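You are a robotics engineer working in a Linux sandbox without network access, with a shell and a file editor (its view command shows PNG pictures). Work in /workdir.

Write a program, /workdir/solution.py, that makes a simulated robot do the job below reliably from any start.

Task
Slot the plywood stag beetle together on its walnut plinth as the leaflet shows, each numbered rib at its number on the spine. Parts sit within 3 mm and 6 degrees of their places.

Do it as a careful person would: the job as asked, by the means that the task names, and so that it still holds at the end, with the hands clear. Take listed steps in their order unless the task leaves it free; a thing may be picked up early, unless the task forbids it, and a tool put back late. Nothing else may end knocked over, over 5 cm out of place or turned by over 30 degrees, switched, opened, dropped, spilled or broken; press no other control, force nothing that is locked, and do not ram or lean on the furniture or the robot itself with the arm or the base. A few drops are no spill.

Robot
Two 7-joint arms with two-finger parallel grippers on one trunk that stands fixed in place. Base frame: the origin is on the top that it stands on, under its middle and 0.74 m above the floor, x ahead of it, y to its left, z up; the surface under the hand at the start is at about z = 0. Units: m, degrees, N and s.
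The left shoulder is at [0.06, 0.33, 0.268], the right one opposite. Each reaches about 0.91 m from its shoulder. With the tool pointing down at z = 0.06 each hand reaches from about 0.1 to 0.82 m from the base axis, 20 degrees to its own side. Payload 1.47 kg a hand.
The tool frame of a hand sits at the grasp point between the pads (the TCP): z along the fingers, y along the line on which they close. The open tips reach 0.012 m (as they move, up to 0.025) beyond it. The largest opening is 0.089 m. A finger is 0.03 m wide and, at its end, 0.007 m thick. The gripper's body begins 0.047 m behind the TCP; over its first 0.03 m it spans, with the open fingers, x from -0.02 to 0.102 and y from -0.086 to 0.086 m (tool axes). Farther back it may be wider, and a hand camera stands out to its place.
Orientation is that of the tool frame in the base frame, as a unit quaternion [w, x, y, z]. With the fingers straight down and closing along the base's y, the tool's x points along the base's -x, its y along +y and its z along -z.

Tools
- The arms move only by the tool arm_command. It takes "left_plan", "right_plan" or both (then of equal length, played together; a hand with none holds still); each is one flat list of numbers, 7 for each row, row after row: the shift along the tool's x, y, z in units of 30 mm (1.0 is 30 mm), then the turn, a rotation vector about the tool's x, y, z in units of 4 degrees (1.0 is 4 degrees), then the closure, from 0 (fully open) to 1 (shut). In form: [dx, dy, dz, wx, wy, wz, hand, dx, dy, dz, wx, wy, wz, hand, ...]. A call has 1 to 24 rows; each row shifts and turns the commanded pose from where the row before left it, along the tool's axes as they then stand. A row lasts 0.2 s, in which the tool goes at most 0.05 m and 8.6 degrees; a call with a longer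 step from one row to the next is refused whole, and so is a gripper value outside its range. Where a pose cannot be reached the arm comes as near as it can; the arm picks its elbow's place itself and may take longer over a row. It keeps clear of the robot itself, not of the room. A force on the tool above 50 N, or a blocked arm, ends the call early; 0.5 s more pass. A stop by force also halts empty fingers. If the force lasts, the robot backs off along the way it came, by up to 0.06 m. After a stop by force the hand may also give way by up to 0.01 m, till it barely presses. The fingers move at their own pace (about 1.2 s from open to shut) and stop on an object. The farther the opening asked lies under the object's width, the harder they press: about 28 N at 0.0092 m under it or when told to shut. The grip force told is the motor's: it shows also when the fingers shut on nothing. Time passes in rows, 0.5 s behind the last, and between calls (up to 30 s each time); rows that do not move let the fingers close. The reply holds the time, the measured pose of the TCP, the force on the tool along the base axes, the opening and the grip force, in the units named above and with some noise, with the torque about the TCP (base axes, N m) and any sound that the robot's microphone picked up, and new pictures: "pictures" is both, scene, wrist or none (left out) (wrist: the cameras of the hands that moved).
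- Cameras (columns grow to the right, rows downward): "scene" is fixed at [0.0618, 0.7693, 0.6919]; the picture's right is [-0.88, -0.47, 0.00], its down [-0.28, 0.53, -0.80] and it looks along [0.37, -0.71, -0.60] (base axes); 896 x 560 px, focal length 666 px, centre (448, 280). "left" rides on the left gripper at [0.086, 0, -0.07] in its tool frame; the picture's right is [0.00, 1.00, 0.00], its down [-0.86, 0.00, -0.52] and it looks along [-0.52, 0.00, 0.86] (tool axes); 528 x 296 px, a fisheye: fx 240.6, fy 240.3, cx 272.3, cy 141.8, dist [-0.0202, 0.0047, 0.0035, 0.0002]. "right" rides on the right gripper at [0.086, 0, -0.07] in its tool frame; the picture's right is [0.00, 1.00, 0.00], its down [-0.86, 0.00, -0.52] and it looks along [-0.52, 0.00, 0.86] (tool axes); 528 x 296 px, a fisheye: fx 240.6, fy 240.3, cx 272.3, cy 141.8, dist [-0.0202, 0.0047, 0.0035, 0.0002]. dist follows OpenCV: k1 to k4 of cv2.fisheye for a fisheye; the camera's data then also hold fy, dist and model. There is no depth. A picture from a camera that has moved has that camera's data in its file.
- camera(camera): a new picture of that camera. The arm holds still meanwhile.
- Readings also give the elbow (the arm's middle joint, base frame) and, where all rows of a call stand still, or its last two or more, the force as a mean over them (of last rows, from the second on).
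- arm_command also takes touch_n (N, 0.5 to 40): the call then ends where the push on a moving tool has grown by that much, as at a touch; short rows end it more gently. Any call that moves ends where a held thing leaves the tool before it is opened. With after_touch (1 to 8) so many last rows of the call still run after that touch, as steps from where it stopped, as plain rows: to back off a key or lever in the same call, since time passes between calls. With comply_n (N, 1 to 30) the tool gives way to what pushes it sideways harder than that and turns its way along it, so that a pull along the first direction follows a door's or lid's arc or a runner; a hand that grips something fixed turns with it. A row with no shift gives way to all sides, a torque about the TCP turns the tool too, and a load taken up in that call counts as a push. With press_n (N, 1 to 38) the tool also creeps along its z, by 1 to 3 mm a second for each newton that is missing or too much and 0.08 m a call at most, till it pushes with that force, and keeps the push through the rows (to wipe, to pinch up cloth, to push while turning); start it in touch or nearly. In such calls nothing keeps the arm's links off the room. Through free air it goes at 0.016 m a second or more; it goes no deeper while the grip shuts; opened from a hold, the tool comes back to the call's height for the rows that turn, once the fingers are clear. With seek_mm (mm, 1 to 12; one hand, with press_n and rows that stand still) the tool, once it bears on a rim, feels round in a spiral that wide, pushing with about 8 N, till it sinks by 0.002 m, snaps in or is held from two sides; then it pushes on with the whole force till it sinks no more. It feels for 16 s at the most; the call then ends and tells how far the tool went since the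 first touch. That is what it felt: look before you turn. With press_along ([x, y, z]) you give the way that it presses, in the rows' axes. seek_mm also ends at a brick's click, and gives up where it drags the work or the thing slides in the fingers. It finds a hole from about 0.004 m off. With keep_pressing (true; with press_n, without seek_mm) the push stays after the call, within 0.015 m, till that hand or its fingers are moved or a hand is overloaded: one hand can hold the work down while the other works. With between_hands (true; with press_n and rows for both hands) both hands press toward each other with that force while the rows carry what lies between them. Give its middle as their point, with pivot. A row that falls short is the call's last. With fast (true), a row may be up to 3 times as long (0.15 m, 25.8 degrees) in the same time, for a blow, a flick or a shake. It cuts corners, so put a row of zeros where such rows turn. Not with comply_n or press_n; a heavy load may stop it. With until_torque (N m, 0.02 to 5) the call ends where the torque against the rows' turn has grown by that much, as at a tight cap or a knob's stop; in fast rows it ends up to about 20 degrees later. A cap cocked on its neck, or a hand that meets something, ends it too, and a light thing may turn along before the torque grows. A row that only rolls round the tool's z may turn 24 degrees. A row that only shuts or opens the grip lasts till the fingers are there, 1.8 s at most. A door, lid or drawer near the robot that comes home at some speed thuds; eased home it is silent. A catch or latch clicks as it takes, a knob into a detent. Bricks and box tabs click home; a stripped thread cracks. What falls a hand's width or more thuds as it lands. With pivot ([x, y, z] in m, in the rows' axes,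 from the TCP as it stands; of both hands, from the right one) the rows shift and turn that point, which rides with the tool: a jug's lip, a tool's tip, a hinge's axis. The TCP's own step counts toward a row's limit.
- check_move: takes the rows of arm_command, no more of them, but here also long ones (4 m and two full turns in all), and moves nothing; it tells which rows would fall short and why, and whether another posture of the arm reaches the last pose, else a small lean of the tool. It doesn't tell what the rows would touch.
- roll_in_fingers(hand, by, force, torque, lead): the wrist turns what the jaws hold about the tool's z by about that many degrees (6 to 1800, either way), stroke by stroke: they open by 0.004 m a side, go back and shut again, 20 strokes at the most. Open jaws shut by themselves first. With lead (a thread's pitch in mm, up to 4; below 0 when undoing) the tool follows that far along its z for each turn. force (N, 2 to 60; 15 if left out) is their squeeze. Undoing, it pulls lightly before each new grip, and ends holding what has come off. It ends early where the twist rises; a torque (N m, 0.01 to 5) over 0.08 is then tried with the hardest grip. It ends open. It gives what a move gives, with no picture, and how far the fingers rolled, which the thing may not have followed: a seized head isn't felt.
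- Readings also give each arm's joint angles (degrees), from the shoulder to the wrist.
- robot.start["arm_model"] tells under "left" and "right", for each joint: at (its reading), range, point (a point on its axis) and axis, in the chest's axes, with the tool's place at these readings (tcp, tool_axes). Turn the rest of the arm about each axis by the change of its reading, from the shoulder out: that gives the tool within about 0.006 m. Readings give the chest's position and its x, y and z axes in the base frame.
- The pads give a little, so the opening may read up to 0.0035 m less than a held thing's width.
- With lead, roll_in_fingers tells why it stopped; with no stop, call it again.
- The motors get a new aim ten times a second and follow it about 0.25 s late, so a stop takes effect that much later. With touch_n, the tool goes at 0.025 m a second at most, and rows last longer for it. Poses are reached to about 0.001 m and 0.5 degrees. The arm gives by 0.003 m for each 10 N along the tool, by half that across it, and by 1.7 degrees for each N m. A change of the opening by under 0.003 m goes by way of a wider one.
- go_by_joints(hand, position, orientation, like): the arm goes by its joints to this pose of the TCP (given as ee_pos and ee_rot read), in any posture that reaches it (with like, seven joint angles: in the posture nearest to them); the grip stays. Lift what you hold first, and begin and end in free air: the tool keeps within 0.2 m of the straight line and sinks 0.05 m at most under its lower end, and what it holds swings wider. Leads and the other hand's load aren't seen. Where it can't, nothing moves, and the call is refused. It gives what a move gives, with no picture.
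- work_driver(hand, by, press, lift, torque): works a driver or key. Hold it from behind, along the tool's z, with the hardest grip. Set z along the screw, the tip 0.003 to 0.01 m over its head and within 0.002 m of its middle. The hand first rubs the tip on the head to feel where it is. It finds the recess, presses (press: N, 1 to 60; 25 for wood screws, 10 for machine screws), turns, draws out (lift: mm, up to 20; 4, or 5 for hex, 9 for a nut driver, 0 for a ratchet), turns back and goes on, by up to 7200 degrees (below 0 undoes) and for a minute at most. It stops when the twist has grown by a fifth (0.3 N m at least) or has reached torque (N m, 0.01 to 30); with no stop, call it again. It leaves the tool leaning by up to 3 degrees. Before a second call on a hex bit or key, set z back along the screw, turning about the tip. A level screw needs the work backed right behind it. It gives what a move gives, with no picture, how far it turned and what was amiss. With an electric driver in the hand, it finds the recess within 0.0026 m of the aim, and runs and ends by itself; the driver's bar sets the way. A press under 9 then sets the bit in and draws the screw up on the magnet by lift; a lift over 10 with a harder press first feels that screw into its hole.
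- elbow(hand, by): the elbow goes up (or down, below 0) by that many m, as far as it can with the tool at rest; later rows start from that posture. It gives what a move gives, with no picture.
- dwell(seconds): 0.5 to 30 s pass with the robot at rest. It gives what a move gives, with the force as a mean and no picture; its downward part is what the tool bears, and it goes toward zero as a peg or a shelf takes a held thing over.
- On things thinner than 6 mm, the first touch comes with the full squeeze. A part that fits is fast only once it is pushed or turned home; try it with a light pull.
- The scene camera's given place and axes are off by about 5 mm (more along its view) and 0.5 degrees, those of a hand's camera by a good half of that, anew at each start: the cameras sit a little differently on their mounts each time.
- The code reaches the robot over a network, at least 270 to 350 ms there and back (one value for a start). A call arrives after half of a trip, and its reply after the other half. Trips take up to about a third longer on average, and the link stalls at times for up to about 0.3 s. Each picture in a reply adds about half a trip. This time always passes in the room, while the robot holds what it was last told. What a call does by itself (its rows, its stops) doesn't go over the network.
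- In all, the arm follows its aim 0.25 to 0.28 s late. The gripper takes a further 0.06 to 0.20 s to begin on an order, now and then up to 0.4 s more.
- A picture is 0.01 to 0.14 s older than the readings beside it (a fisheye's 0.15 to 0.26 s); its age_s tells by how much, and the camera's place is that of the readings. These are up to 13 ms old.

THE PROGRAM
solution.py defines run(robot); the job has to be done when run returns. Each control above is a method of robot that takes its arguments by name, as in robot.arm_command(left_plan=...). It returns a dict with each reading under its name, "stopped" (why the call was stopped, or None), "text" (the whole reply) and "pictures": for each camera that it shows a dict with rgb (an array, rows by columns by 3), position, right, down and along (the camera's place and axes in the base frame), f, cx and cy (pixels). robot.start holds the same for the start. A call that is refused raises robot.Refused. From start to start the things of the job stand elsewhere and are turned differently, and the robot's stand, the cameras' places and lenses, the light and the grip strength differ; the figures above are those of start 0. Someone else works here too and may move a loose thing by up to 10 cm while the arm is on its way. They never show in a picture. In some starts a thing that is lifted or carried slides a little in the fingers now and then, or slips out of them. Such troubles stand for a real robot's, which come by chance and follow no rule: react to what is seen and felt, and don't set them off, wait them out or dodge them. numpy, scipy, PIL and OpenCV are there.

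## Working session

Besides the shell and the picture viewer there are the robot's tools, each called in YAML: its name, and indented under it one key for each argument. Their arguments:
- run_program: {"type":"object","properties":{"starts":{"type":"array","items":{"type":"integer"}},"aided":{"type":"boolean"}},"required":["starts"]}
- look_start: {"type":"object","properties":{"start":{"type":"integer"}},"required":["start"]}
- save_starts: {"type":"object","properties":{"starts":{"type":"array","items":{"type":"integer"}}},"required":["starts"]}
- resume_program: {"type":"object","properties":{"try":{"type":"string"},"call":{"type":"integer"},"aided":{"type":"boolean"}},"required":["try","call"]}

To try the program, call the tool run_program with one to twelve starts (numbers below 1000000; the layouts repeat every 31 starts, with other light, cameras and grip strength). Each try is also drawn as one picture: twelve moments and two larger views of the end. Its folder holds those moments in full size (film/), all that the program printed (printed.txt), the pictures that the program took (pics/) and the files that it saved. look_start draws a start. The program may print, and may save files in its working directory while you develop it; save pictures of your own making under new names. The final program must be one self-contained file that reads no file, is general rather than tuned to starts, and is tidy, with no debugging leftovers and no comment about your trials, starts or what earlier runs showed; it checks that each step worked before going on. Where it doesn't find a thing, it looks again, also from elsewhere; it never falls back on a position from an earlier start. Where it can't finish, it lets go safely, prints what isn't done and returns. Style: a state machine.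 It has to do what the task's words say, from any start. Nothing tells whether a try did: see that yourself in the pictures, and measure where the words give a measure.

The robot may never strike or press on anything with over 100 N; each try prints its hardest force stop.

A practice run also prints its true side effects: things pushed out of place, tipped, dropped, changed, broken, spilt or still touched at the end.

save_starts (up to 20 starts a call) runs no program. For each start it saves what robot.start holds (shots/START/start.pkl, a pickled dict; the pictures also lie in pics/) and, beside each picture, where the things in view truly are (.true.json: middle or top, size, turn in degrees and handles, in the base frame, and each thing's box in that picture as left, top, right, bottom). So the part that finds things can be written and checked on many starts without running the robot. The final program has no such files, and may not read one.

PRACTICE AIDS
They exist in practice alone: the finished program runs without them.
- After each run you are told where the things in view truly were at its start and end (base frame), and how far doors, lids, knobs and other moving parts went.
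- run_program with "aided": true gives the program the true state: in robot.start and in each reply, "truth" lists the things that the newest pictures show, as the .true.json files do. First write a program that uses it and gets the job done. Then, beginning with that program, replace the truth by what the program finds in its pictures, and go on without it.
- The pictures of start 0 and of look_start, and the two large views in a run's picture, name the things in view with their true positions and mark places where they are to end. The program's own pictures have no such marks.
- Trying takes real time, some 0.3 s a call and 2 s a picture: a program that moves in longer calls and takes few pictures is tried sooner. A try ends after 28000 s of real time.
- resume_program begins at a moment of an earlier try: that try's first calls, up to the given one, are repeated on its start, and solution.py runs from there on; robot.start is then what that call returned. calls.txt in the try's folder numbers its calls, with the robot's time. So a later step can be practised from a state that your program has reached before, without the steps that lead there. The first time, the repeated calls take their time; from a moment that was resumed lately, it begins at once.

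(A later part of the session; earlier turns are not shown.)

run_program:
  starts: [187,181,183,179,0,16]

```text
start 187: the program ran to its end; ended at 4320 s after 1780 calls; force stops 0; side effects: none; picture: runs/034_start187/film.png
truly, at the start (base frame, m): walnut plinth middle [0.318, 0.172, 0.012], turned -66.0 degrees; wide leg arch middle [0.461, 0.422, 0.036], turned -90.0 degrees; medium leg arch middle [0.465, 0.548, 0.035], turned -90.0 degrees; narrow leg arch middle [0.421, 0.422, 0.035], turned -90.0 degrees; shell rib middle [0.295, 0.548, 0.022], turned -90.0 degrees; shell rib middle [0.301, 0.422, 0.026], turned -90.0 degrees; shell rib middle [0.363, 0.548, 0.03], turned -90.0 degrees; shell rib middle [0.431, 0.548, 0.032], turned -90.0 degrees; shell rib middle [0.381, 0.422, 0.033], turned -90.0 degrees; shell rib middle [0.397, 0.548, 0.032], turned -90.0 degrees; chest rib middle [0.341, 0.422, 0.028], turned -90.0 degrees; chest rib middle [0.329, 0.548, 0.026], turned -90.0 degrees; neck piece middle [0.602, 0.431, 0.012], turned 167.0 degrees; feeler piece middle [0.261, 0.422, 0.023], turned -90.0 degrees; spine piece middle [0.463, -0.157, 0.042], turned -90.0 degrees; wing rail middle [0.418, -0.093, 0.026], turned -90.0 degrees
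truly, at the end (base frame, m): walnut plinth middle [0.318, 0.17, 0.012], turned -66.0 degrees; wide leg arch middle [0.473, 0.005, 0.077], turned -23.0 degrees; medium leg arch middle [0.327, 0.14, 0.027], turned 25.0 degrees; narrow leg arch middle [0.376, 0.023, 0.003], turned 23.0 degrees; shell rib middle [0.419, -0.012, 0.011], turned 13.0 degrees; shell rib middle [0.432, 0.005, 0.046], turned 155.0 degrees; shell rib middle [0.436, 0.027, 0.042], turned 155.0 degrees; shell rib middle [0.441, 0.048, 0.038], turned -25.0 degrees; shell rib middle [0.447, 0.069, 0.035], turned -25.0 degrees; shell rib middle [0.453, 0.09, 0.032], turned -30.0 degrees; chest rib middle [0.462, 0.114, 0.029], turned -25.0 degrees; chest rib middle [0.47, 0.135, 0.028], turned -24.0 degrees; neck piece middle [0.491, 0.154, 0.037], turned -24.0 degrees; feeler piece middle [0.33, 0.104, 0.032], turned -69.0 degrees; spine piece middle [0.468, 0.085, 0.045], turned 70.0 degrees; wing rail middle [0.442, 0.034, 0.018], turned 72.0 degrees
  found right eye [ 228. -154.   10.] tilt 0 view 19
  found left eye [223. -56.  10.] tilt 0 view 22
  found neck [603. 431.  12.] tilt 0 view 24
  plan neck left cost 4 back [-0. -0. 60.] None
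Trouble: the neck has left the fingers
  found neck [556. 546.   3.] tilt 90 view 107
Trouble: the neck had to be drawn out
  found neck [566. 547.   3.] tilt 90 view 121
  plan neck left cost 24 back [-0. -0. 60.] None
  found left eye [375.  18.  10.] tilt 0 view 139
  plan left eye right cost 19 back [-38. -76.  85.] None
  plan right eye left cost 3 back [ 0.  0. 60.] None
Trouble: the feeler does not go in
Trouble: the feeler is not where it was
Trouble: the feeler is not to be seen
Trouble: the feeler is not to be seen
Trouble: the feeler is not to be seen
Trouble: the feeler is not to be seen
Trouble: the feeler is not to be seen
Trouble: the feeler is not to be seen
Trouble: the feeler is not to be seen
Trouble: the feeler is not to be seen
Not done: feeler

start 181: the program ran to its end; ended at 1434 s after 593 calls; force stops 0; side effects: none; picture: runs/034_start181/film.png
truly, at the start (base frame, m): walnut plinth middle [0.224, 0.182, 0.012], turned -96.0 degrees; wide leg arch middle [0.47, 0.416, 0.036], turned -93.0 degrees; medium leg arch middle [0.481, 0.542, 0.035], turned -93.0 degrees; narrow leg arch middle [0.43, 0.418, 0.035], turned -93.0 degrees; shell rib middle [0.311, 0.55, 0.022], turned -93.0 degrees; shell rib middle [0.31, 0.424, 0.026], turned -93.0 degrees; shell rib middle [0.379, 0.547, 0.03], turned -93.0 degrees; shell rib middle [0.447, 0.543, 0.032], turned -93.0 degrees; shell rib middle [0.39, 0.42, 0.033], turned -93.0 degrees; shell rib middle [0.413, 0.545, 0.032], turned -93.0 degrees; chest rib middle [0.35, 0.422, 0.028], turned -93.0 degrees; chest rib middle [0.345, 0.549, 0.026], turned -93.0 degrees; neck piece middle [0.214, 0.478, 0.012], turned -40.0 degrees; feeler piece middle [0.271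, 0.426, 0.023], turned -93.0 degrees; spine piece middle [0.463, -0.156, 0.042], turned -90.0 degrees; wing rail middle [0.418, -0.093, 0.026], turned -90.0 degrees
truly, at the end (base frame, m): walnut plinth middle [0.224, 0.182, 0.012], turned -96.0 degrees; wide leg arch middle [0.231, 0.253, 0.042], turned 174.0 degrees; medium leg arch middle [0.225, 0.188, 0.041], turned 174.0 degrees; narrow leg arch middle [0.218, 0.117, 0.041], turned 174.0 degrees; shell rib middle [0.234, 0.286, 0.088], turned 175.0 degrees; shell rib middle [0.232, 0.264, 0.092], turned 174.0 degrees; shell rib middle [0.23, 0.242, 0.095], turned 174.0 degrees; shell rib middle [0.228, 0.221, 0.097], turned 174.0 degrees; shell rib middle [0.226, 0.199, 0.098], turned -6.0 degrees; shell rib middle [0.224, 0.177, 0.097], turned 175.0 degrees; chest rib middle [0.221, 0.151, 0.094], turned 178.0 degrees; chest rib middle [0.219, 0.129, 0.092], turned 175.0 degrees; neck piece middle [0.217, 0.105, 0.08], turned 175.0 degrees; feeler piece middle [0.215, 0.081, 0.115], turned -5.0 degrees; spine piece middle [0.224, 0.177, 0.082], turned -95.0 degrees; wing rail middle [0.249, 0.229, 0.108], turned -96.0 degrees
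  found right eye [207. -92.  10.] tilt 0 view 19
  found left eye [ 290. -333.    7.] tilt 90 view 22
  found neck [215. 477.  12.] tilt 0 view 25
  plan neck left cost 8 back [ 0.  0. 60.] None
  found right eye [202.  29.  10.] tilt 0 view 101
  plan left eye left cost 14 back [-0.  0. 60.] None
  plan right eye right cost 24 back [-70. -48.  85.] None
Trouble: the title plate does not go in
The beetle is complete.

start 183: the program ran to its end; ended at 2549 s after 1074 calls; force stops 0; side effects: none; picture: runs/034_start183/film.png
truly, at the start (base frame, m): walnut plinth middle [0.358, 0.134, 0.012], turned 85.0 degrees; wide leg arch middle [0.46, 0.41, 0.036], turned -90.0 degrees; medium leg arch middle [0.465, 0.536, 0.035], turned -90.0 degrees; narrow leg arch middle [0.42, 0.41, 0.035], turned -90.0 degrees; shell rib middle [0.295, 0.537, 0.022], turned -90.0 degrees; shell rib middle [0.3, 0.411, 0.026], turned -90.0 degrees; shell rib middle [0.363, 0.536, 0.03], turned -90.0 degrees; shell rib middle [0.431, 0.536, 0.032], turned -90.0 degrees; shell rib middle [0.38, 0.41, 0.033], turned -90.0 degrees; shell rib middle [0.397, 0.536, 0.032], turned -90.0 degrees; chest rib middle [0.34, 0.411, 0.028], turned -90.0 degrees; chest rib middle [0.329, 0.537, 0.026], turned -90.0 degrees; neck piece middle [0.594, 0.463, 0.012], turned -150.0 degrees; feeler piece middle [0.26, 0.411, 0.023], turned -90.0 degrees; spine piece middle [0.454, -0.153, 0.042], turned -95.0 degrees; wing rail middle [0.415, -0.086, 0.026], turned -95.0 degrees
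truly, at the end (base frame, m): walnut plinth middle [0.358, 0.134, 0.012], turned 85.0 degrees; wide leg arch middle [0.351, 0.062, 0.042], turned -5.0 degrees; medium leg arch middle [0.357, 0.128, 0.041], turned 175.0 degrees; narrow leg arch middle [0.363, 0.199, 0.041], turned 175.0 degrees; shell rib middle [0.348, 0.029, 0.088], turned -5.0 degrees; shell rib middle [0.35, 0.051, 0.092], turned -6.0 degrees; shell rib middle [0.352, 0.073, 0.095], turned -6.0 degrees; shell rib middle [0.354, 0.095, 0.097], turned 175.0 degrees; shell rib middle [0.356, 0.117, 0.098], turned 175.0 degrees; shell rib middle [0.358, 0.139, 0.097], turned -5.0 degrees; chest rib middle [0.361, 0.165, 0.094], turned -2.0 degrees; chest rib middle [0.362, 0.187, 0.092], turned 176.0 degrees; feeler piece middle [0.259, 0.411, 0.023], turned -90.0 degrees; spine piece middle [0.358, 0.138, 0.082], turned 85.0 degrees; wing rail middle [0.333, 0.086, 0.108], turned 85.0 degrees; wing rail middle [0.373, 0.082, 0.108], turned 85.0 degrees
  found right eye [183. -33.  10.] tilt 0 view 19
  found left eye [ 320. -331.   10.] tilt 0 view 22
  found neck [594. 463.  12.] tilt 0 view 24
  plan neck left cost 12 back [-8. 13. 58.] None
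Trouble: the neck has left the fingers
  found neck [554. 601.   3.] tilt 90 view 105
Trouble: the neck is not where it was
  found neck [517. 644.   3.] tilt 90 view 122
  plan neck left cost 24 back [-0. -0. 60.] None
  found left eye [377. 279.  10.] tilt 0 view 140
Trouble: the left eye is out of reach
  found left eye [377. 279.  10.] tilt 0 view 173
Trouble: the left eye is out of reach
  found left eye [377. 279.  10.] tilt 0 view 186
Trouble: the left eye is out of reach
  found left eye [377. 279.  10.] tilt 0 view 199
Trouble: the left eye is out of reach
  found left eye [377. 279.  10.] tilt 0 view 212
Trouble: the left eye is out of reach
  found left eye [377. 279.  10.] tilt 0 view 225
Trouble: the left eye is out of reach
  found left eye [377. 279.  10.] tilt 0 view 238
Trouble: the left eye is out of reach
  found left eye [377. 279.  10.] tilt 0 view 251
Trouble: the left eye is out of reach
  found left eye [377. 279.  10.] tilt 0 view 264
Trouble: the left eye is out of reach
  found left eye [377. 279.  10.] tilt 0 view 277
Trouble: the left eye is out of reach
Not done: left eye, right eye, title plate, feeler

start 179: the program ran to its end; ended at 2167 s after 961 calls; force stops 0; side effects: none; picture: runs/034_start179/film.png
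truly, at the start (base frame, m): walnut plinth middle [0.277, 0.269, 0.012], turned -16.0 degrees; wide leg arch middle [0.411, 0.472, 0.036], turned -90.0 degrees; medium leg arch middle [0.415, 0.598, 0.035], turned -90.0 degrees; narrow leg arch middle [0.371, 0.472, 0.035], turned -90.0 degrees; shell rib middle [0.245, 0.598, 0.022], turned -90.0 degrees; shell rib middle [0.251, 0.472, 0.026], turned -90.0 degrees; shell rib middle [0.313, 0.598, 0.03], turned -90.0 degrees; shell rib middle [0.381, 0.598, 0.032], turned -90.0 degrees; shell rib middle [0.331, 0.472, 0.033], turned -90.0 degrees; shell rib middle [0.347, 0.598, 0.032], turned -90.0 degrees; chest rib middle [0.291, 0.472, 0.028], turned -90.0 degrees; chest rib middle [0.279, 0.598, 0.026], turned -90.0 degrees; neck piece middle [0.37, 0.694, 0.012], turned 3.0 degrees; feeler piece middle [0.211, 0.472, 0.023], turned -90.0 degrees; spine piece middle [0.379, -0.151, 0.042], turned -105.0 degrees; wing rail middle [0.352, -0.078, 0.026], turned -105.0 degrees
truly, at the end (base frame, m): walnut plinth middle [0.277, 0.27, 0.012], turned -16.0 degrees; wide leg arch middle [0.208, 0.289, 0.042], turned -106.0 degrees; medium leg arch middle [0.271, 0.271, 0.041], turned -106.0 degrees; narrow leg arch middle [0.339, 0.252, 0.041], turned 74.0 degrees; shell rib middle [0.176, 0.298, 0.088], turned 75.0 degrees; shell rib middle [0.197, 0.292, 0.092], turned -106.0 degrees; shell rib middle [0.218, 0.286, 0.095], turned -106.0 degrees; shell rib middle [0.239, 0.28, 0.097], turned -106.0 degrees; shell rib middle [0.261, 0.274, 0.098], turned -106.0 degrees; shell rib middle [0.282, 0.268, 0.097], turned -106.0 degrees; chest rib middle [0.307, 0.261, 0.094], turned 77.0 degrees; chest rib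 middle [0.328, 0.255, 0.092], turned -103.0 degrees; neck piece middle [0.351, 0.248, 0.08], turned 75.0 degrees; spine piece middle [0.281, 0.268, 0.082], turned -16.0 degrees; wing rail middle [0.234, 0.302, 0.108], turned -16.0 degrees; wing rail middle [0.223, 0.264, 0.108], turned -16.0 degrees
  found right eye [449. 165.  10.] tilt 0 view 19
  found left eye [194.  70.  10.] tilt 0 view 22
  found neck [370. 694.  12.] tilt 0 view 25
  plan neck left cost 2 back [-0.  0. 60.] None
Trouble: the left wing rail has left the fingers
  found left eye [428. 213.  10.] tilt 0 view 115
  plan left eye left cost 19 back [ -9. -84.  85.] None
  plan right eye left cost 5 back [-0.  0. 60.] None
Trouble: the title plate does not go in
Trouble: the title plate does not go in
Trouble: the title plate does not go in
Trouble: the title plate does not go in
Trouble: the title plate does not go in
Trouble: the title plate does not go in
Trouble: the title plate does not go in
Trouble: the title plate does not go in
Trouble: the title plate does not go in
Trouble: the title plate has left the fingers
Not done: title plate, feeler

start 0: the program ran to its end; ended at 1119 s after 433 calls; force stops 0; side effects: none; picture: runs/034_start0/film.png
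truly, at the start (base frame, m): walnut plinth middle [0.31, -0.072, 0.012], turned -91.0 degrees; wide leg arch middle [0.461, 0.227, 0.036], turned -93.0 degrees; medium leg arch middle [0.471, 0.353, 0.035], turned -93.0 degrees; narrow leg arch middle [0.421, 0.229, 0.035], turned -93.0 degrees; shell rib middle [0.301, 0.361, 0.022], turned -93.0 degrees; shell rib middle [0.301, 0.235, 0.026], turned -93.0 degrees; shell rib middle [0.369, 0.358, 0.03], turned -93.0 degrees; shell rib middle [0.437, 0.355, 0.032], turned -93.0 degrees; shell rib middle [0.381, 0.231, 0.033], turned -93.0 degrees; shell rib middle [0.403, 0.356, 0.032], turned -93.0 degrees; chest rib middle [0.341, 0.233, 0.028], turned -93.0 degrees; chest rib middle [0.335, 0.359, 0.026], turned -93.0 degrees; neck piece middle [0.189, 0.055, 0.012], turned 28.0 degrees; feeler piece middle [0.261, 0.237, 0.023], turned -93.0 degrees; spine piece middle [0.465, -0.379, 0.042], turned -81.0 degrees; wing rail middle [0.411, -0.323, 0.026], turned -81.0 degrees
truly, at the end (base frame, m): walnut plinth middle [0.31, -0.072, 0.012], turned -91.0 degrees; wide leg arch middle [0.311, 0.0, 0.042], turned -1.0 degrees; medium leg arch middle [0.31, -0.066, 0.041], turned -1.0 degrees; narrow leg arch middle [0.309, -0.137, 0.041], turned -1.0 degrees; shell rib middle [0.312, 0.033, 0.088], turned 0.0 degrees; shell rib middle [0.311, 0.011, 0.092], turned -2.0 degrees; shell rib middle [0.311, -0.011, 0.095], turned -3.0 degrees; shell rib middle [0.311, -0.033, 0.097], turned -3.0 degrees; shell rib middle [0.31, -0.055, 0.098], turned -2.0 degrees; shell rib middle [0.31, -0.077, 0.097], turned -1.0 degrees; chest rib middle [0.309, -0.103, 0.094], turned -4.0 degrees; chest rib middle [0.309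, -0.125, 0.092], turned 176.0 degrees; neck piece middle [0.309, -0.149, 0.08], turned 178.0 degrees; feeler piece middle [0.258, 0.237, 0.023], turned -93.0 degrees; spine piece middle [0.31, -0.077, 0.082], turned -91.0 degrees; wing rail middle [0.331, -0.023, 0.108], turned -91.0 degrees
  found right eye [ 353. -253.   10.] tilt 0 view 19
  found left eye [ 415. -153.   10.] tilt 0 view 22
  found neck [189.  55.  12.] tilt 0 view 25
  plan right eye right cost 21 back [ 0.  0. 60.] None
  plan neck right cost 2 back [-0.  0. 60.] None
  found left eye [ 294. -217.   10.] tilt 0 view 106
  plan left eye right cost 35 back [-83.  16.  85.] None
Trouble: the right arm finds no clear way
  plan left eye right cost 35 back [-83.  16.  85.] None
Trouble: the right arm finds no clear way
  plan left eye right cost 53 back [-83.  16.  85.] None
Trouble: the right arm finds no clear way
  plan left eye right cost 53 back [-83.  16.  85.] None
Trouble: the right arm finds no clear way
  plan left eye right cost 71 back [-83.  16.  85.] None
Trouble: the right arm finds no clear way
  plan left eye right cost 71 back [-83.  16.  85.] None
Trouble: the right arm finds no clear way
  plan left eye right cost 89 back [-83.  16.  85.] None
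Trouble: the right arm finds no clear way
  plan left eye right cost 89 back [-83.  16.  85.] None
Trouble: the right arm finds no clear way
  plan left eye right cost 107 back [-83.  16.  85.] None
Trouble: the right arm finds no clear way
  plan left eye right cost 107 back [-83.  16.  85.] None
Trouble: the right arm finds no clear way
Not done: left eye, right eye, title plate, feeler

start 16: the program ran to its end; ended at 1956 s after 807 calls; force stops 0; side effects: none; picture: runs/034_start16/film.png
truly, at the start (base frame, m): walnut plinth middle [0.197, 0.175, 0.012], turned 89.0 degrees; wide leg arch middle [0.461, 0.422, 0.036], turned -90.0 degrees; medium leg arch middle [0.465, 0.548, 0.035], turned -90.0 degrees; narrow leg arch middle [0.421, 0.422, 0.035], turned -90.0 degrees; shell rib middle [0.295, 0.548, 0.022], turned -90.0 degrees; shell rib middle [0.301, 0.422, 0.026], turned -90.0 degrees; shell rib middle [0.363, 0.548, 0.03], turned -90.0 degrees; shell rib middle [0.431, 0.548, 0.032], turned -90.0 degrees; shell rib middle [0.381, 0.422, 0.033], turned -90.0 degrees; shell rib middle [0.397, 0.548, 0.032], turned -90.0 degrees; chest rib middle [0.341, 0.422, 0.028], turned -90.0 degrees; chest rib middle [0.329, 0.548, 0.026], turned -90.0 degrees; neck piece middle [0.57, 0.432, 0.012], turned 96.0 degrees; feeler piece middle [0.261, 0.422, 0.023], turned -90.0 degrees; spine piece middle [0.463, -0.157, 0.042], turned -90.0 degrees; wing rail middle [0.418, -0.093, 0.026], turned -90.0 degrees
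truly, at the end (base frame, m): walnut plinth middle [0.197, 0.175, 0.012], turned 89.0 degrees; wide leg arch middle [0.195, 0.103, 0.042], turned 179.0 degrees; medium leg arch middle [0.197, 0.169, 0.041], turned 179.0 degrees; narrow leg arch middle [0.199, 0.24, 0.041], turned -1.0 degrees; shell rib middle [0.195, 0.071, 0.088], turned 179.0 degrees; shell rib middle [0.195, 0.092, 0.092], turned 180.0 degrees; shell rib middle [0.196, 0.114, 0.095], turned 180.0 degrees; shell rib middle [0.196, 0.136, 0.097], turned -1.0 degrees; shell rib middle [0.197, 0.158, 0.098], turned -1.0 degrees; shell rib middle [0.197, 0.181, 0.097], turned 178.0 degrees; chest rib middle [0.198, 0.206, 0.094], turned -4.0 degrees; chest rib middle [0.198, 0.228, 0.092], turned 176.0 degrees; feeler piece middle [0.2, 0.277, 0.115], turned 179.0 degrees; spine piece middle [0.197, 0.18, 0.082], turned 89.0 degrees; wing rail middle [0.176, 0.126, 0.108], turned 88.0 degrees; wing rail middle [0.216, 0.125, 0.108], turned 89.0 degrees
  found right eye [ 225. -154.   10.] tilt 0 view 19
  found left eye [ 518. -149.   10.] tilt 0 view 22
  found neck [570. 431.  12.] tilt 0 view 24
  plan neck left cost 6 back [ 0.  0. 60.] None
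Trouble: the neck has left the fingers
  found neck [556. 572.   3.] tilt 90 view 101
Trouble: the neck is not where it was
  found neck [528. 638.   3.] tilt 90 view 118
  plan neck left cost 27 back [-0. -0. 60.] None
  found left eye [203. 337.  10.] tilt 0 view 136
  plan left eye left cost 22 back [85. -2. 85.] None
Trouble: the plinth is not where it was
  plan right eye left cost 6 back [ 0.  0. 60.] None
The beetle is complete.
```

```bash
cd /workdir; wc -l src/*.py; cat src/j_job.py
```

```text
    74 src/a_head.py
   184 src/b_shapes.py
   340 src/c_kit.py
   243 src/d_vision.py
   242 src/e_survey.py
   192 src/f_reach.py
   352 src/g_arm.py
   220 src/h_scout.py
   216 src/i_plan.py
   258 src/j_job.py
  2321 total


# ---------------------------------------------------------------- the job

PATIENCE = 9   # troubles put up with on the way from one seated part to the next


class Job:
    """The state machine: each state does one step, checks it, and returns the next state.

    survey > choose > approach > grip > carry > (hand_over > carry) > align > (hold_up) > insert > (draw_plinth) >
    release > verify > choose ... > review > finish. For a part that is hemmed in, draw_out takes the place of grip.
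    A Trouble leads through recover to survey, choose or carry, or at last to give_up.
    """

    def __init__(self, robot):
        self.kit = Kit()
        self.arms = left, right = Arm(robot, self.kit, "left"), Arm(robot, self.kit, "right")
        left.other, right.other = right, left
        self.scout, self.planner = Scout(self.kit, self.arms), Planner(self.kit, self.arms)
        self.early = []   # parts to be set aside before the model shuts them in
        self.part = self.stance = self.grasp = None
        self.surveyed, self.troubles = False, Counter()

    def run(self):
        state = self.survey
        while state:
            try:
                state = state()
            except Trouble as trouble:
                state = self.recover(trouble)

    @property
    def stage(self):
        return len(self.kit.todo())

    @property
    def holding(self):
        return self.part is not None and self.part.held

    def resume(self):
        return self.carry if self.holding else self.choose

    def recover(self, trouble):
        print("Trouble:", trouble)
        if isinstance(trouble, Lost) and trouble.thing in self.kit.parts:
            trouble.thing.lose()
        elif self.stance and not isinstance(trouble, Lost):
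            self.planner.failures += [self.stance] * (3 if isinstance(trouble, NoWay) else 1)
        self.surveyed &= not isinstance(trouble, Surprise)
        self.stance = None
        self.troubles[self.stage] += 1
        if self.troubles[self.stage] > PATIENCE:
            return self.give_up
        return self.resume if self.surveyed else self.survey

    # ---- fetching a part

    def survey(self):
        self.scout.survey()
        self.surveyed = True
        self.early = [part for count, part in enumerate(self.kit.todo())
                      if count and not part.held and self.planner.shut_in(part, count)]
        return self.resume

    def choose(self):
        if not self.kit.todo():
            return self.review
        due = self.kit.todo()[0]
        for self.part in (*self.early, due, *self.kit.around(due)):
            self.stance = self.planner.take(self.part, self.kit.earlier(self.part))
            can_wait = self.part in self.early and self.part is not due and self.stance.cost > 2.5 * DETOUR
            if self.stance and (not can_wait or self.planner.shut_in(self.part, 1)):
                return self.approach
        self.part, self.stance = due, NO_STANCE if due.parent or due in self.kit.eyes else self.planner.draw_out(due)
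        if self.stance:
            return self.approach
        raise Lost(due, "is out of reach") if due.parent is None else Surprise(f"the {due.name} is out of reach")

    def approach(self):
        part, stance = self.part, self.stance
        part.attach(part.parent, stance.pose)
        stance.arm.set_gap(stance.gap)
        stance.arm.hover(stance)
        views = [stance.arm.picture()]
        self.scout.confirm(views, part.root)
        if part.parent and self.scout.fit(views, part, IN_SLOT, (3, 2)).denies(part, 0.35):
            raise Lost(part)
        if max(separation(part.pose, stance.pose)) > 5:
            return self.choose
        return self.draw_out if stance.seat else self.grip

    def draw_out(self):
        """Draws a part that is hemmed in aside under a finger tip."""
        stance, arm = self.stance, self.stance.arm
        way = stance.seat.pose @ inverse(stance.pose)
        arm.move((shift(z=-4) @ self.part.pose @ stance.grasp.tool, 3), touch_n=3)
        arm.move((way @ arm.aim, 3.5), touch_n=20, press_n=5, press_along=(-arm.aim[2, :3]).tolist())
        arm.aim = arm.pose
        arm.move((stance.back @ arm.aim, 6))
        self.part.local = way @ self.part.local
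        raise Lost(self.part, "had to be drawn out")

    def grip(self):
        arm, back, goal = self.stance.arm, self.stance.back, self.part.goal
        half_in = self.part.parent is goal.base and separation(self.part.local, goal.place)[0] < goal.snug + 3
        self.part.leave_trail()
        self.close_on_part(self.stance)
        if half_in:
            self.stance = self.stance._replace(seat=goal)
            return self.insert
        arm.move((shift(*14 * unit(back[:3, 3])) @ arm.aim, 4), (back @ arm.aim, 15))
        return self.carry

    def close_on_part(self, stance):
        arm, part, grasp = stance.arm, self.part, stance.grasp
        tool = part.pose @ inverse(stance.pose) @ stance.tool
        legs = [(shift(*share * stance.back[:3, 3]) @ tool, pace) for share, pace in ((0.7, 10), (0.15, 5), (0, 2.5))]
        arrived = arm.move(*legs, touch_n=4)
        if arrived:
            arm.set_gap(0)
        elif arm.stopped and not part.parent:
            part.bumps.append(arm.bump())
        if not arrived or not -3.5 < arm.gap - grasp.width < 2.5:
            missing = arm.gap < 2.5 and not part.held if part.parent else arrived
            arm.set_gap(stance.gap)
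            arm.move((stance.back @ tool, 8))
            if missing:
                self.planner.failures.append(stance)
                part.haunts = [seat for seat in part.haunts if seat.base is not part.parent]
                raise Lost(part, "was not between the fingers")
            raise Trouble(f"the {part.name} was not gripped")
        along, _, deep = (inverse(arm.pose) @ tool)[:3, 3]
        part.parent, part.local, part.bumps = arm, shift(along, 0, deep) @ inverse(grasp.tool), []
        self.grasp = grasp

    # ---- putting it in

    def carry(self):
        self.stance = self.planner.give(self.part, self.grasp, self.kit.earlier(self.part))
        if not self.stance:
            raise Trouble(f"the {self.part.name} cannot be put anywhere")
        if self.stance.taker:
            return self.hand_over
        self.stance.arm.hover(self.stance)
        return self.align

    def has_slid(self, views):
        """Finds the part in the fingers. Tells whether the grasp has changed so much that a new plan is due."""
        self.scout.find_in_fingers(views, self.part, 0.1 if self.troubles[self.stage] else 0.35)
        tool = inverse(self.part.local)
        slid = max(separation(tool, self.grasp.tool)) > 3.5
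        if slid:
            self.grasp = self.grasp._replace(tool=tool)
        return slid

    def hand_over(self):
        giver, taker = self.stance, self.stance.taker
        giver.arm.go(giver.tool, giver.joints)
        if self.has_slid(self.scout.watch(giver, self.part)):
            return self.carry
        taker.arm.set_gap(taker.gap)
        taker.arm.hover(taker, priority=False)
        self.close_on_part(taker)
        giver.arm.set_gap(giver.gap)
        giver.arm.move((giver.back @ giver.arm.aim, 6))
        return self.carry

    def align(self):
        stance, base = self.stance, self.stance.seat.base
        views = self.scout.watch(stance, self.part)
        self.scout.confirm(views, base.root)
        if base.parent:
            self.scout.fit(views, base, IN_MODEL, (3, 2))
        unseen = len(views) < 2 or hidden(self.part, views[0].pose, self.kit.resting())
        if unseen and (self.part not in self.kit.eyes or self.troubles[self.stage]):
            return self.hold_up
        return self.carry if self.has_slid(views) else self.insert

    def hold_up(self):
        """Shows a part to the other hand's camera, which cannot see it over its seat."""
        stance = self.planner.to_show(self.part, self.grasp)
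        if stance:
            stance.arm.go(stance.tool, stance.joints)
        if self.has_slid(self.scout.watch(stance or self.stance, self.part)):
            return self.carry
        stance.arm.hover(self.stance)
        return self.insert

    def insert(self):
        part, arm, seat = self.part, self.stance.arm, self.stance.seat
        twins = (seat.pose @ symmetry for symmetry in part.turns)
        tool = min(twins, key=lambda twin: separation(twin, self.stance.pose)[1]) @ inverse(part.local)
        part.haunts = [seat, *part.haunts[:1]]
        over = shift(z=min(seat.stroke + 3, (arm.aim - tool)[2, 3])) @ tool
        if not (arm.move((over, 3), touch_n=3) and arm.lower(tool, seat)):
            arm.move((shift(z=seat.stroke + 15) @ arm.aim, 4))
            raise Trouble(f"the {part.name} does not go in")
        return self.draw_plinth if seat is self.kit.arches[1].goal else self.release

    def draw_plinth(self):
        """Where the robot's own body bars a later goal, draws the plinth away a little by its middle arch."""
        arm, way = self.stance.arm, self.planner.plinth_shift()
        if way.any():
            start = arm.aim
            arm.other.make_way(arm.balls(arm.joints))
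            arm.move((shift(*way) @ start, 2), touch_n=20)
            self.kit.plinth.local = shift(*(arm.pose - start)[:2, 3]) @ self.kit.plinth.local
        return self.release

    def release(self):
        arm = self.stance.arm
        self.part.sit(self.stance.seat)
        arm.let_go(self.stance.gap)
        if self.part in self.early:
            self.early.remove(self.part)
        return self.verify

    def verify(self):
        views = [arm.picture() for arm in self.arms]
        self.scout.confirm(views, self.part.root)
        if not self.scout.sits_well(views, self.part):
            raise Lost(self.part, "does not sit well")
        return self.choose

    # ---- ending

    def review(self):
        views = self.scout.circle_plinth(70)
        self.scout.confirm(views, self.kit.plinth)
        for part in self.kit.parts:
            if part is not self.kit.neck:   # the head hides it, and holds it down
                part.done = self.scout.sits_well(views, part)
        return self.finish

    def give_up(self):
        """Sets down what a hand still holds, on a free spot if the hand can get to one."""
        with suppress(Trouble):
            if self.holding:
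                arm, stance = self.part.parent, self.planner.to_table(self.part, self.grasp)
                with suppress(NoWay):
                    if stance:
                        arm.hover(stance)
                arm.move((shift(z=-arm.aim[2, 3]) @ arm.aim, 3), touch_n=2)
                self.part.attach(None, self.part.pose)
                arm.let_go(opening(self.grasp, 10))
        return self.finish

    def finish(self):
        for arm in self.arms:
            with suppress(Trouble):
                arm.go(arm.parking(45, 300))
        left = ", ".join(part.name for part in self.kit.todo())
        print(f"Not done: {left}" if left else "The beetle is complete.")


def run(robot):
    Job(robot).run()
```

```bash
cd /workdir; cat src/g_arm.py
```

```text
# ---------------------------------------------------------------- the arms

ARMS_APART = 30
# to be tried in turn: the height to which the hand rises, the number of tucked postures on its way, their tightness
ROUTES = ([(height, 0, 0) for height in (0, 150, 190, 240, 290)]
          + [(height, count, tight) for height in (190, 290, 0) for count in (1, 2) for tight in (0, 1)])
GIVE = 0.15   # mm by which a hand yields sideways to a newton


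class Trouble(Exception):
    """A step did not work out."""


class NoWay(Trouble):
    """An arm cannot get where it is wanted."""


class Surprise(Trouble):
    """The table is not as it was believed to be."""


class Lost(Surprise):
    """A thing is not where it was believed to be."""

    def __init__(self, thing, how="is not where it was"):
        super().__init__(f"the {thing.name} {how}")
        self.thing = thing


def viewpoint(target, distance, azimuth, elevation):
    """The tool pose from which the camera sees the target along this direction, clear of the fingers."""
    camera = turn(z=azimuth) @ turn(y=elevation - 67) @ DOWN @ CAMERA_MOUNT
    camera[:3, 3] = apply(shift(*target) @ turn(z=azimuth) @ turn(y=elevation), (-distance, 0, 0))
    return camera @ inverse(CAMERA_MOUNT)


def tucked(joints, tight):
    """A posture like this one, with the hand upright and high, in the middle of the reach or nearer."""
    shoulder, elbow, bend = (-40, 135, 85) if tight else (-15, 125, 70)
    wrist = (math.copysign(165, joints[4]), -bend) if abs(joints[4]) > 115 else (0, bend)
    return np.array([np.clip(joints[0] + joints[2], -100, 100), shoulder, 0, elbow, *wrist, joints[6]])


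def direct(swing):
    """Whether the TCP keeps near enough to the straight line for the robot to take this very swing."""
    track = swing[:, -1, :3]
    stray = np.linalg.norm(track - np.linspace(track[0], track[-1], len(track)), axis=1).max()
    return stray < 170 and track[:, 2].min() > min(track[0, 2], track[-1, 2]) - 40


class Camera:
    """Where a hand camera sits on its hand."""

    def __init__(self, arm):
        self.parent, self.local, self.middle = arm, CAMERA_MOUNT, np.zeros(3)


class Arm:
    known = True

    def __init__(self, robot, kit, name):
        self.robot, self.kit, self.name = robot, kit, name
        self.side = 1 if name == "left" else -1
        self.linkage, self.camera, self.other = Linkage(self.side), Camera(self), None
        self.read(robot.start)
        self.aim, self.closure, self.stopped = self.pose, 0.0, None
        self.refusals = []   # pairs of postures between which the robot would not go

    def read(self, reply):
        w, *xyz = reply[self.name + "_ee_rot"]
        self.pose = shift(*1000 * np.array(reply[self.name + "_ee_pos"]))
        self.pose[:3, :3] = Rotation.from_quat([*xyz, w]).as_matrix()
        self.joints = np.array(reply[self.name + "_joint angles"])
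        self.gap = 1000 * reply[self.name + "_grip_width"]
        self.force = np.array(reply.get(self.name + "_mean force") or reply[self.name + "_force"])
        self.torque = np.array(reply[self.name + "_wrist_torque"])

    def call(self, control, **arguments):
        reply = getattr(self.robot, control)(**arguments)
        self.read(reply)
        self.other.read(reply)
        self.stopped = reply["stopped"]
        if self.stopped:
            self.aim = self.pose
        for arm in (self, self.other):
            if self.kit.on(arm) and arm.gap < 2.5:
                self.aim = self.pose
                raise Lost(self.kit.on(arm)[0], "has left the fingers")
        return reply

    # ---- moves by rows

    def follow(self, poses, **options):
        """One row to each pose. Returns the last reply."""
        for first in range(0, len(poses), 24):
            plan = []
            for pose in poses[first:first + 24]:
                step = inverse(self.aim) @ pose
                plan += [*step[:3, 3] / 30, *rotation_vector(step) / 4, self.closure]
                self.aim = pose
            reply = self.call("arm_command", **{self.name + "_plan": [float(v) for v in plan]}, **options)
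            if self.stopped or separation(self.aim, self.pose)[0] > 8:
                self.aim = self.pose
                break
        return reply

    def move(self, *legs, **options):
        """Straight legs, each (pose, mm a row). Returns whether the hand got to their end."""
        poses = [self.aim]
        for target, pace in legs:
            start = poses[-1]
            distance, angle = separation(start, target)
            rows = max(1, math.ceil(distance / pace), math.ceil(angle / 7))
            way, twist = target[:3, 3] - start[:3, 3], rotation_vector(inverse(start) @ target)
            poses += [shift(*way * k / rows) @ start @ turn(*twist * k / rows) for k in range(1, rows + 1)]
        self.follow(poses[1:], **options)
        return not self.stopped and separation(poses[-1], self.pose)[0] < 8

    def set_gap(self, gap):
        closure = float(np.interp(gap, (0, 5.9, 18.1, 44.1, 61.9, 88.9), (1, 0.93, 0.8, 0.5, 0.3, 0)))
        if closure != self.closure:
            self.closure = closure
            self.follow([self.aim])

    def let_go(self, gap):
        self.set_gap(gap)
        self.move((shift(z=24) @ self.aim, 6), (shift(z=50) @ self.aim, 15))

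    def lower(self, target, seat):
        """Feels its way down to a pose, trying harder and a little aside wherever the held part is held up.

        A part that has got into the snug end of its seat is never drawn back, for that would lift the model.
        Returns whether it has got that far.
        """
        centre, depth, stuck = np.zeros(2), min(seat.stroke, (self.pose - target)[2, 3]), 0
        while stuck < 18:
            snug = depth < seat.snug
            spread = (0.12 if snug else 0.25) * math.sqrt(max(stuck - 1, 0))
            twisted = target @ turn(*spread * sin(100 * stuck) * target[2, :3])
            tried = shift(*centre + spread * about_z(137.5 * stuck)[:2, 0]) @ twisted
            if stuck:
                self.move((shift(z=(self.pose - target)[2, 3] if snug else depth + 2.5) @ tried, 1.5))
            self.move((shift(z=-0.7) @ tried, min(3.5, seat.force) / 3), touch_n=min(3.5 + stuck, seat.force))
            *offset, height = (self.pose - target)[:3, 3]
            if height < min(1.1 + 0.3 * stuck, 2.4):
                return True
            stuck += 1
            if height < depth - 1.5:
                centre, depth, stuck = offset + GIVE * self.force[:2], height, 0
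        return depth < seat.snug

    def bump(self):
        """A block that stands for what a finger tip has just come down on. The torque tells which finger it is."""
        side, tip = np.sign(self.torque @ np.cross(self.pose[:3, 1], (0, 0, 1))), tip_reach(self.gap)
        block = Thing("obstacle", [lying([rectangle(0, side * (self.gap / 2 + 15), 50, 30)], tip, tip + 6, UNKNOWN, UNKNOWN)])
        block.attach(None, self.pose)
        return block

    def picture(self):
        picture = self.follow([self.aim], pictures="wrist")["pictures"][self.name]
        axes = np.array([picture["right"], picture["down"], picture["along"]]).T
        self.pose = self.pose.copy()
        self.pose[:3, :3] = Rotation.from_matrix(axes @ CAMERA_MOUNT[:3, :3].T).as_matrix()
        return View(self, picture, [(arm.pose, arm.gap) for arm in (self, self.other)])

    # ---- free moves

    def balls(self, joints):
        """Balls that cover the arm and what it holds; the last one marks the TCP."""
        hand = HAND_BALLS + [(0, side * (self.gap / 2 + out), z, radius)
                             for side in (1, -1) for out, z, radius in ((4, 8, 19), (20, -38, 28))]
        for part in self.kit.on(self):
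            hand += [(*point, 4) for point in apply(part.local, part.points[::12])]
        return self.linkage.balls(joints, hand + [(0, 0, 0, 0)])

    def self_room(self, balls):
        """The least distance of forearm and hand from the robot's fixed parts and the wall."""
        outer = balls[BEYOND_ELBOW]
        return min((FARTHEST - outer[..., 0] - outer[..., 3]).min(), ball_gap(outer, self.linkage.fixtures))

    @staticmethod
    def room(balls, things):
        """The least distance of forearm and hand from the table and the things."""
        outer = balls[BEYOND_ELBOW]
        return (distance_to(things, outer[..., :3]) - outer[..., 3]).min()

    def posture(self, tool, retreat=np.eye(4)):
        """The posture for a pose that allows a shift from there, and how awkward it is (or None and infinity)."""
        for joints, cost in self.linkage.ranked(tool):
            leeway = self.leeway(tool, retreat, joints)
            if leeway > 0:
                return joints, cost + max(22 - leeway, 0) / 8
        return None, np.inf

    def leeway(self, tool, way, joints):
        """The room that the arm has to spare as it shifts the hand from a pose that it has in this posture."""
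        postures = self.linkage.track(tool, way @ tool, joints)
        if postures is None:
            return 0
        balls = self.linkage.balls(postures, HAND_BALLS)
        return min(self.self_room(balls), self.room(balls, self.kit.scenery())) - 3

    def swing(self, start, end):
        """The balls swept between two postures, and the stops on the way.

        These keep the TCP near straight lines and lead a laden hand around the straight wrist.
        """
        postures = np.linspace(start, end, 3 + int(np.abs(start - end).max() / 3))
        swept, middle = self.balls(postures), (start + end) / 2
        bends = np.linalg.norm(wrist_bend(postures), axis=1)
        if self.kit.on(self) and bends.min() < min(24, bends[0], bends[-1]):
            middle = postures[bends.argmin()]
            middle[4:6] += (50 - bends.min()) * unit(wrist_bend(middle[None])[0])
        elif direct(swept):
            return swept, [end]
        swings, stops = zip(self.swing(start, middle), self.swing(middle, end))
        return np.vstack(swings), sum(stops, [])

    def brushes(self, start, end):
        """Whether the hand or what it holds would close in on anything along a straight move."""
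        things, gaps = self.kit.resting(), []
        for tool in np.linspace(start, end, 10):
            held = [distance_to(things, apply(tool @ part.local, part.points)).min() for part in self.kit.on(self)]
            gaps.append([hand_clearance(tool, self.gap, things), *held])
        return (np.min(gaps, axis=0) < np.minimum(gaps[0], 5) - 1).any()

    def climb(self, pose, joints, height):
        """A pose lifted toward a height, slanting away from the robot if need be, and the postures on the way."""
        rise, things = max(height - pose[2, 3], 0), self.kit.resting()
        for slant, veer in ((0, 0), *itertools.product((0.5, 1), (0, 50, -50))):
            top = shift(*slant * rise * about_z(veer)[:2, :2] @ outward(pose), rise) @ pose
            postures = self.linkage.track(pose, top, joints)
            if postures is not None and not (slant and self.brushes(pose, top)):
                balls = self.balls(postures)
                if (self.self_room(balls) > min(self.self_room(balls[:1]) - 2, 5)
                        and self.room(balls, things) > min(self.room(balls[:1], things) - 5, 8)):
                    return top, postures
        return self.climb(pose, joints, height - 30)

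    def routes(self, target, joints):
        """Clear ways: up to a pose, swings through postures, down from a pose. With the balls swept."""
        for height, detours, tight in ROUTES:
            (start, up), (end, down) = self.climb(self.aim, self.joints, height), self.climb(target, joints, height)
            between = ([], [(up[-1] + down[-1]) / 2], [up[-1], down[-1]])[detours]
            postures = [up[-1], *(tucked(posture, tight) for posture in between), down[-1]]
            swings, stops = zip(*map(self.swing, postures, postures[1:]))
            swung = np.vstack(swings)
            if (self.room(swung, self.kit.resting()) > 8
                    and self.self_room(swung) > min(self.self_room(swung[[0, -1]]) - 2, -3)):
                yield (start, end), sum(stops, []), np.vstack([self.balls(up), swung, self.balls(down)])

    def gap_to(self, swept, joints=None):
        """The distance of this arm's moving links from the balls that the other arm sweeps."""
        return ball_gap(swept, self.balls(self.joints if joints is None else joints)[BEYOND_SHOULDER])

    def go(self, target, joints=None, priority=True):
        """Takes the hand to a pose around all that is known.

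        With priority the other arm gives way; where this one hems it in, this one draws back first.
        """
        joints = self.posture(target)[0] if joints is None else joints
        if joints is None:
            raise NoWay(f"the {self.name} arm cannot reach there")
        for _ in range(3):
            apart, wanted = min(ARMS_APART, self.other.gap_to(self.balls(self.joints)) - 5), []
            for ends, stops, swept in self.routes(target, joints):
                if self.other.gap_to(swept) > apart and self.travel(ends, stops, target):
                    return
                wanted.append(swept)
            if not (priority and wanted):
                break
            if not self.other.make_way(wanted[0]) and not self.make_way(self.other.balls(self.other.joints)):
                break
        raise NoWay(f"the {self.name} arm finds no clear way")

    def travel(self, ends, stops, target):
        """Follows a route. Returns False where the robot will not."""
        if separation(self.aim, ends[0])[0] > 1 and not self.move((ends[0], 30)):
            return False
        for pose, joints in zip([*map(self.linkage.tool, stops[:-1]), ends[1]], stops):
            if not self.go_by_joints(pose, joints):
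                return False
        if separation(self.aim, target)[0] < 1 or self.move((target, 8), touch_n=6):
            return True
        stopped = self.stopped
        self.move((ends[1], 15))
        if stopped:
            raise Surprise(f"the {self.name} hand met something")
        return False

    def go_by_joints(self, pose, joints):
        """One swing. Returns False where the robot will not, or would not before."""
        if any(np.abs(refused - (self.joints, joints)).max() < 4 for refused in self.refusals):
            return False
        x, y, z, w = Rotation.from_matrix(pose[:3, :3]).as_quat().tolist()
        try:
            self.call("go_by_joints", hand=self.name, position=(pose[:3, 3] / 1000).tolist(),
                      orientation=[w, x, y, z], like=joints.tolist())
        except self.robot.Refused:
            self.refusals.append(np.array([self.joints, joints]))
            return False
        if self.stopped:
            raise Surprise(f"the {self.name} arm was stopped: {self.stopped}")
        self.aim = pose
        return True

    def hover(self, stance, priority=True):
        """Goes to where a stance is drawn back to."""
        pose = stance.back @ stance.tool
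        self.go(pose, self.linkage.track(stance.tool, pose, stance.joints)[-1], priority)

    def parking(self, azimuth, radius):
        return shift(*self.linkage.shoulder[:2], 330) @ turn(z=azimuth * self.side) @ shift(radius) @ turn(x=180)

    def make_way(self, swept):
        """Parks the arm toward its own side, clear of what the other arm sweeps. Returns whether it could."""
        parks = []
        for azimuth, radius in ((45, 280), (75, 280), (75, 380), (100, 400), (20, 400)):
            pose = self.parking(azimuth, radius)
            joints = next(self.linkage.ranked(pose))[0]
            parks.append((min(self.gap_to(swept, joints), 3 * ARMS_APART), pose, joints))
        try:
            self.go(*max(parks, key=lambda park: park[0])[1:], priority=False)
        except NoWay:
            return False
        return True

    def look(self, target, sights, keep_clear=None):
        """A picture of a point along the best feasible sight, each (cost, distance, azimuth, elevation).

        With keep_clear, the balls of the other arm at its work, that arm stays where it is.
        """
        options = []
        for cost, *sight in sorted(sights):
            if len(options) > 2 and cost > options[2][0]:
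                break
            pose = viewpoint(target, *sight)
            joints, awkward = self.posture(pose)
            if joints is None or self.room(self.balls(joints), self.kit.resting()) < 15:
                continue
            if keep_clear is None or self.gap_to(keep_clear, joints) > ARMS_APART + 5:
                options.append((cost + awkward / 2 + np.abs(joints - self.joints).max() / 100, pose, joints))
                options.sort(key=lambda option: option[0])
        for _, pose, joints in options[:6]:
            try:
                self.go(pose, joints, priority=keep_clear is None)
                return self.picture()
            except NoWay:
                continue
        raise NoWay(f"the {self.name} arm cannot look there")
```

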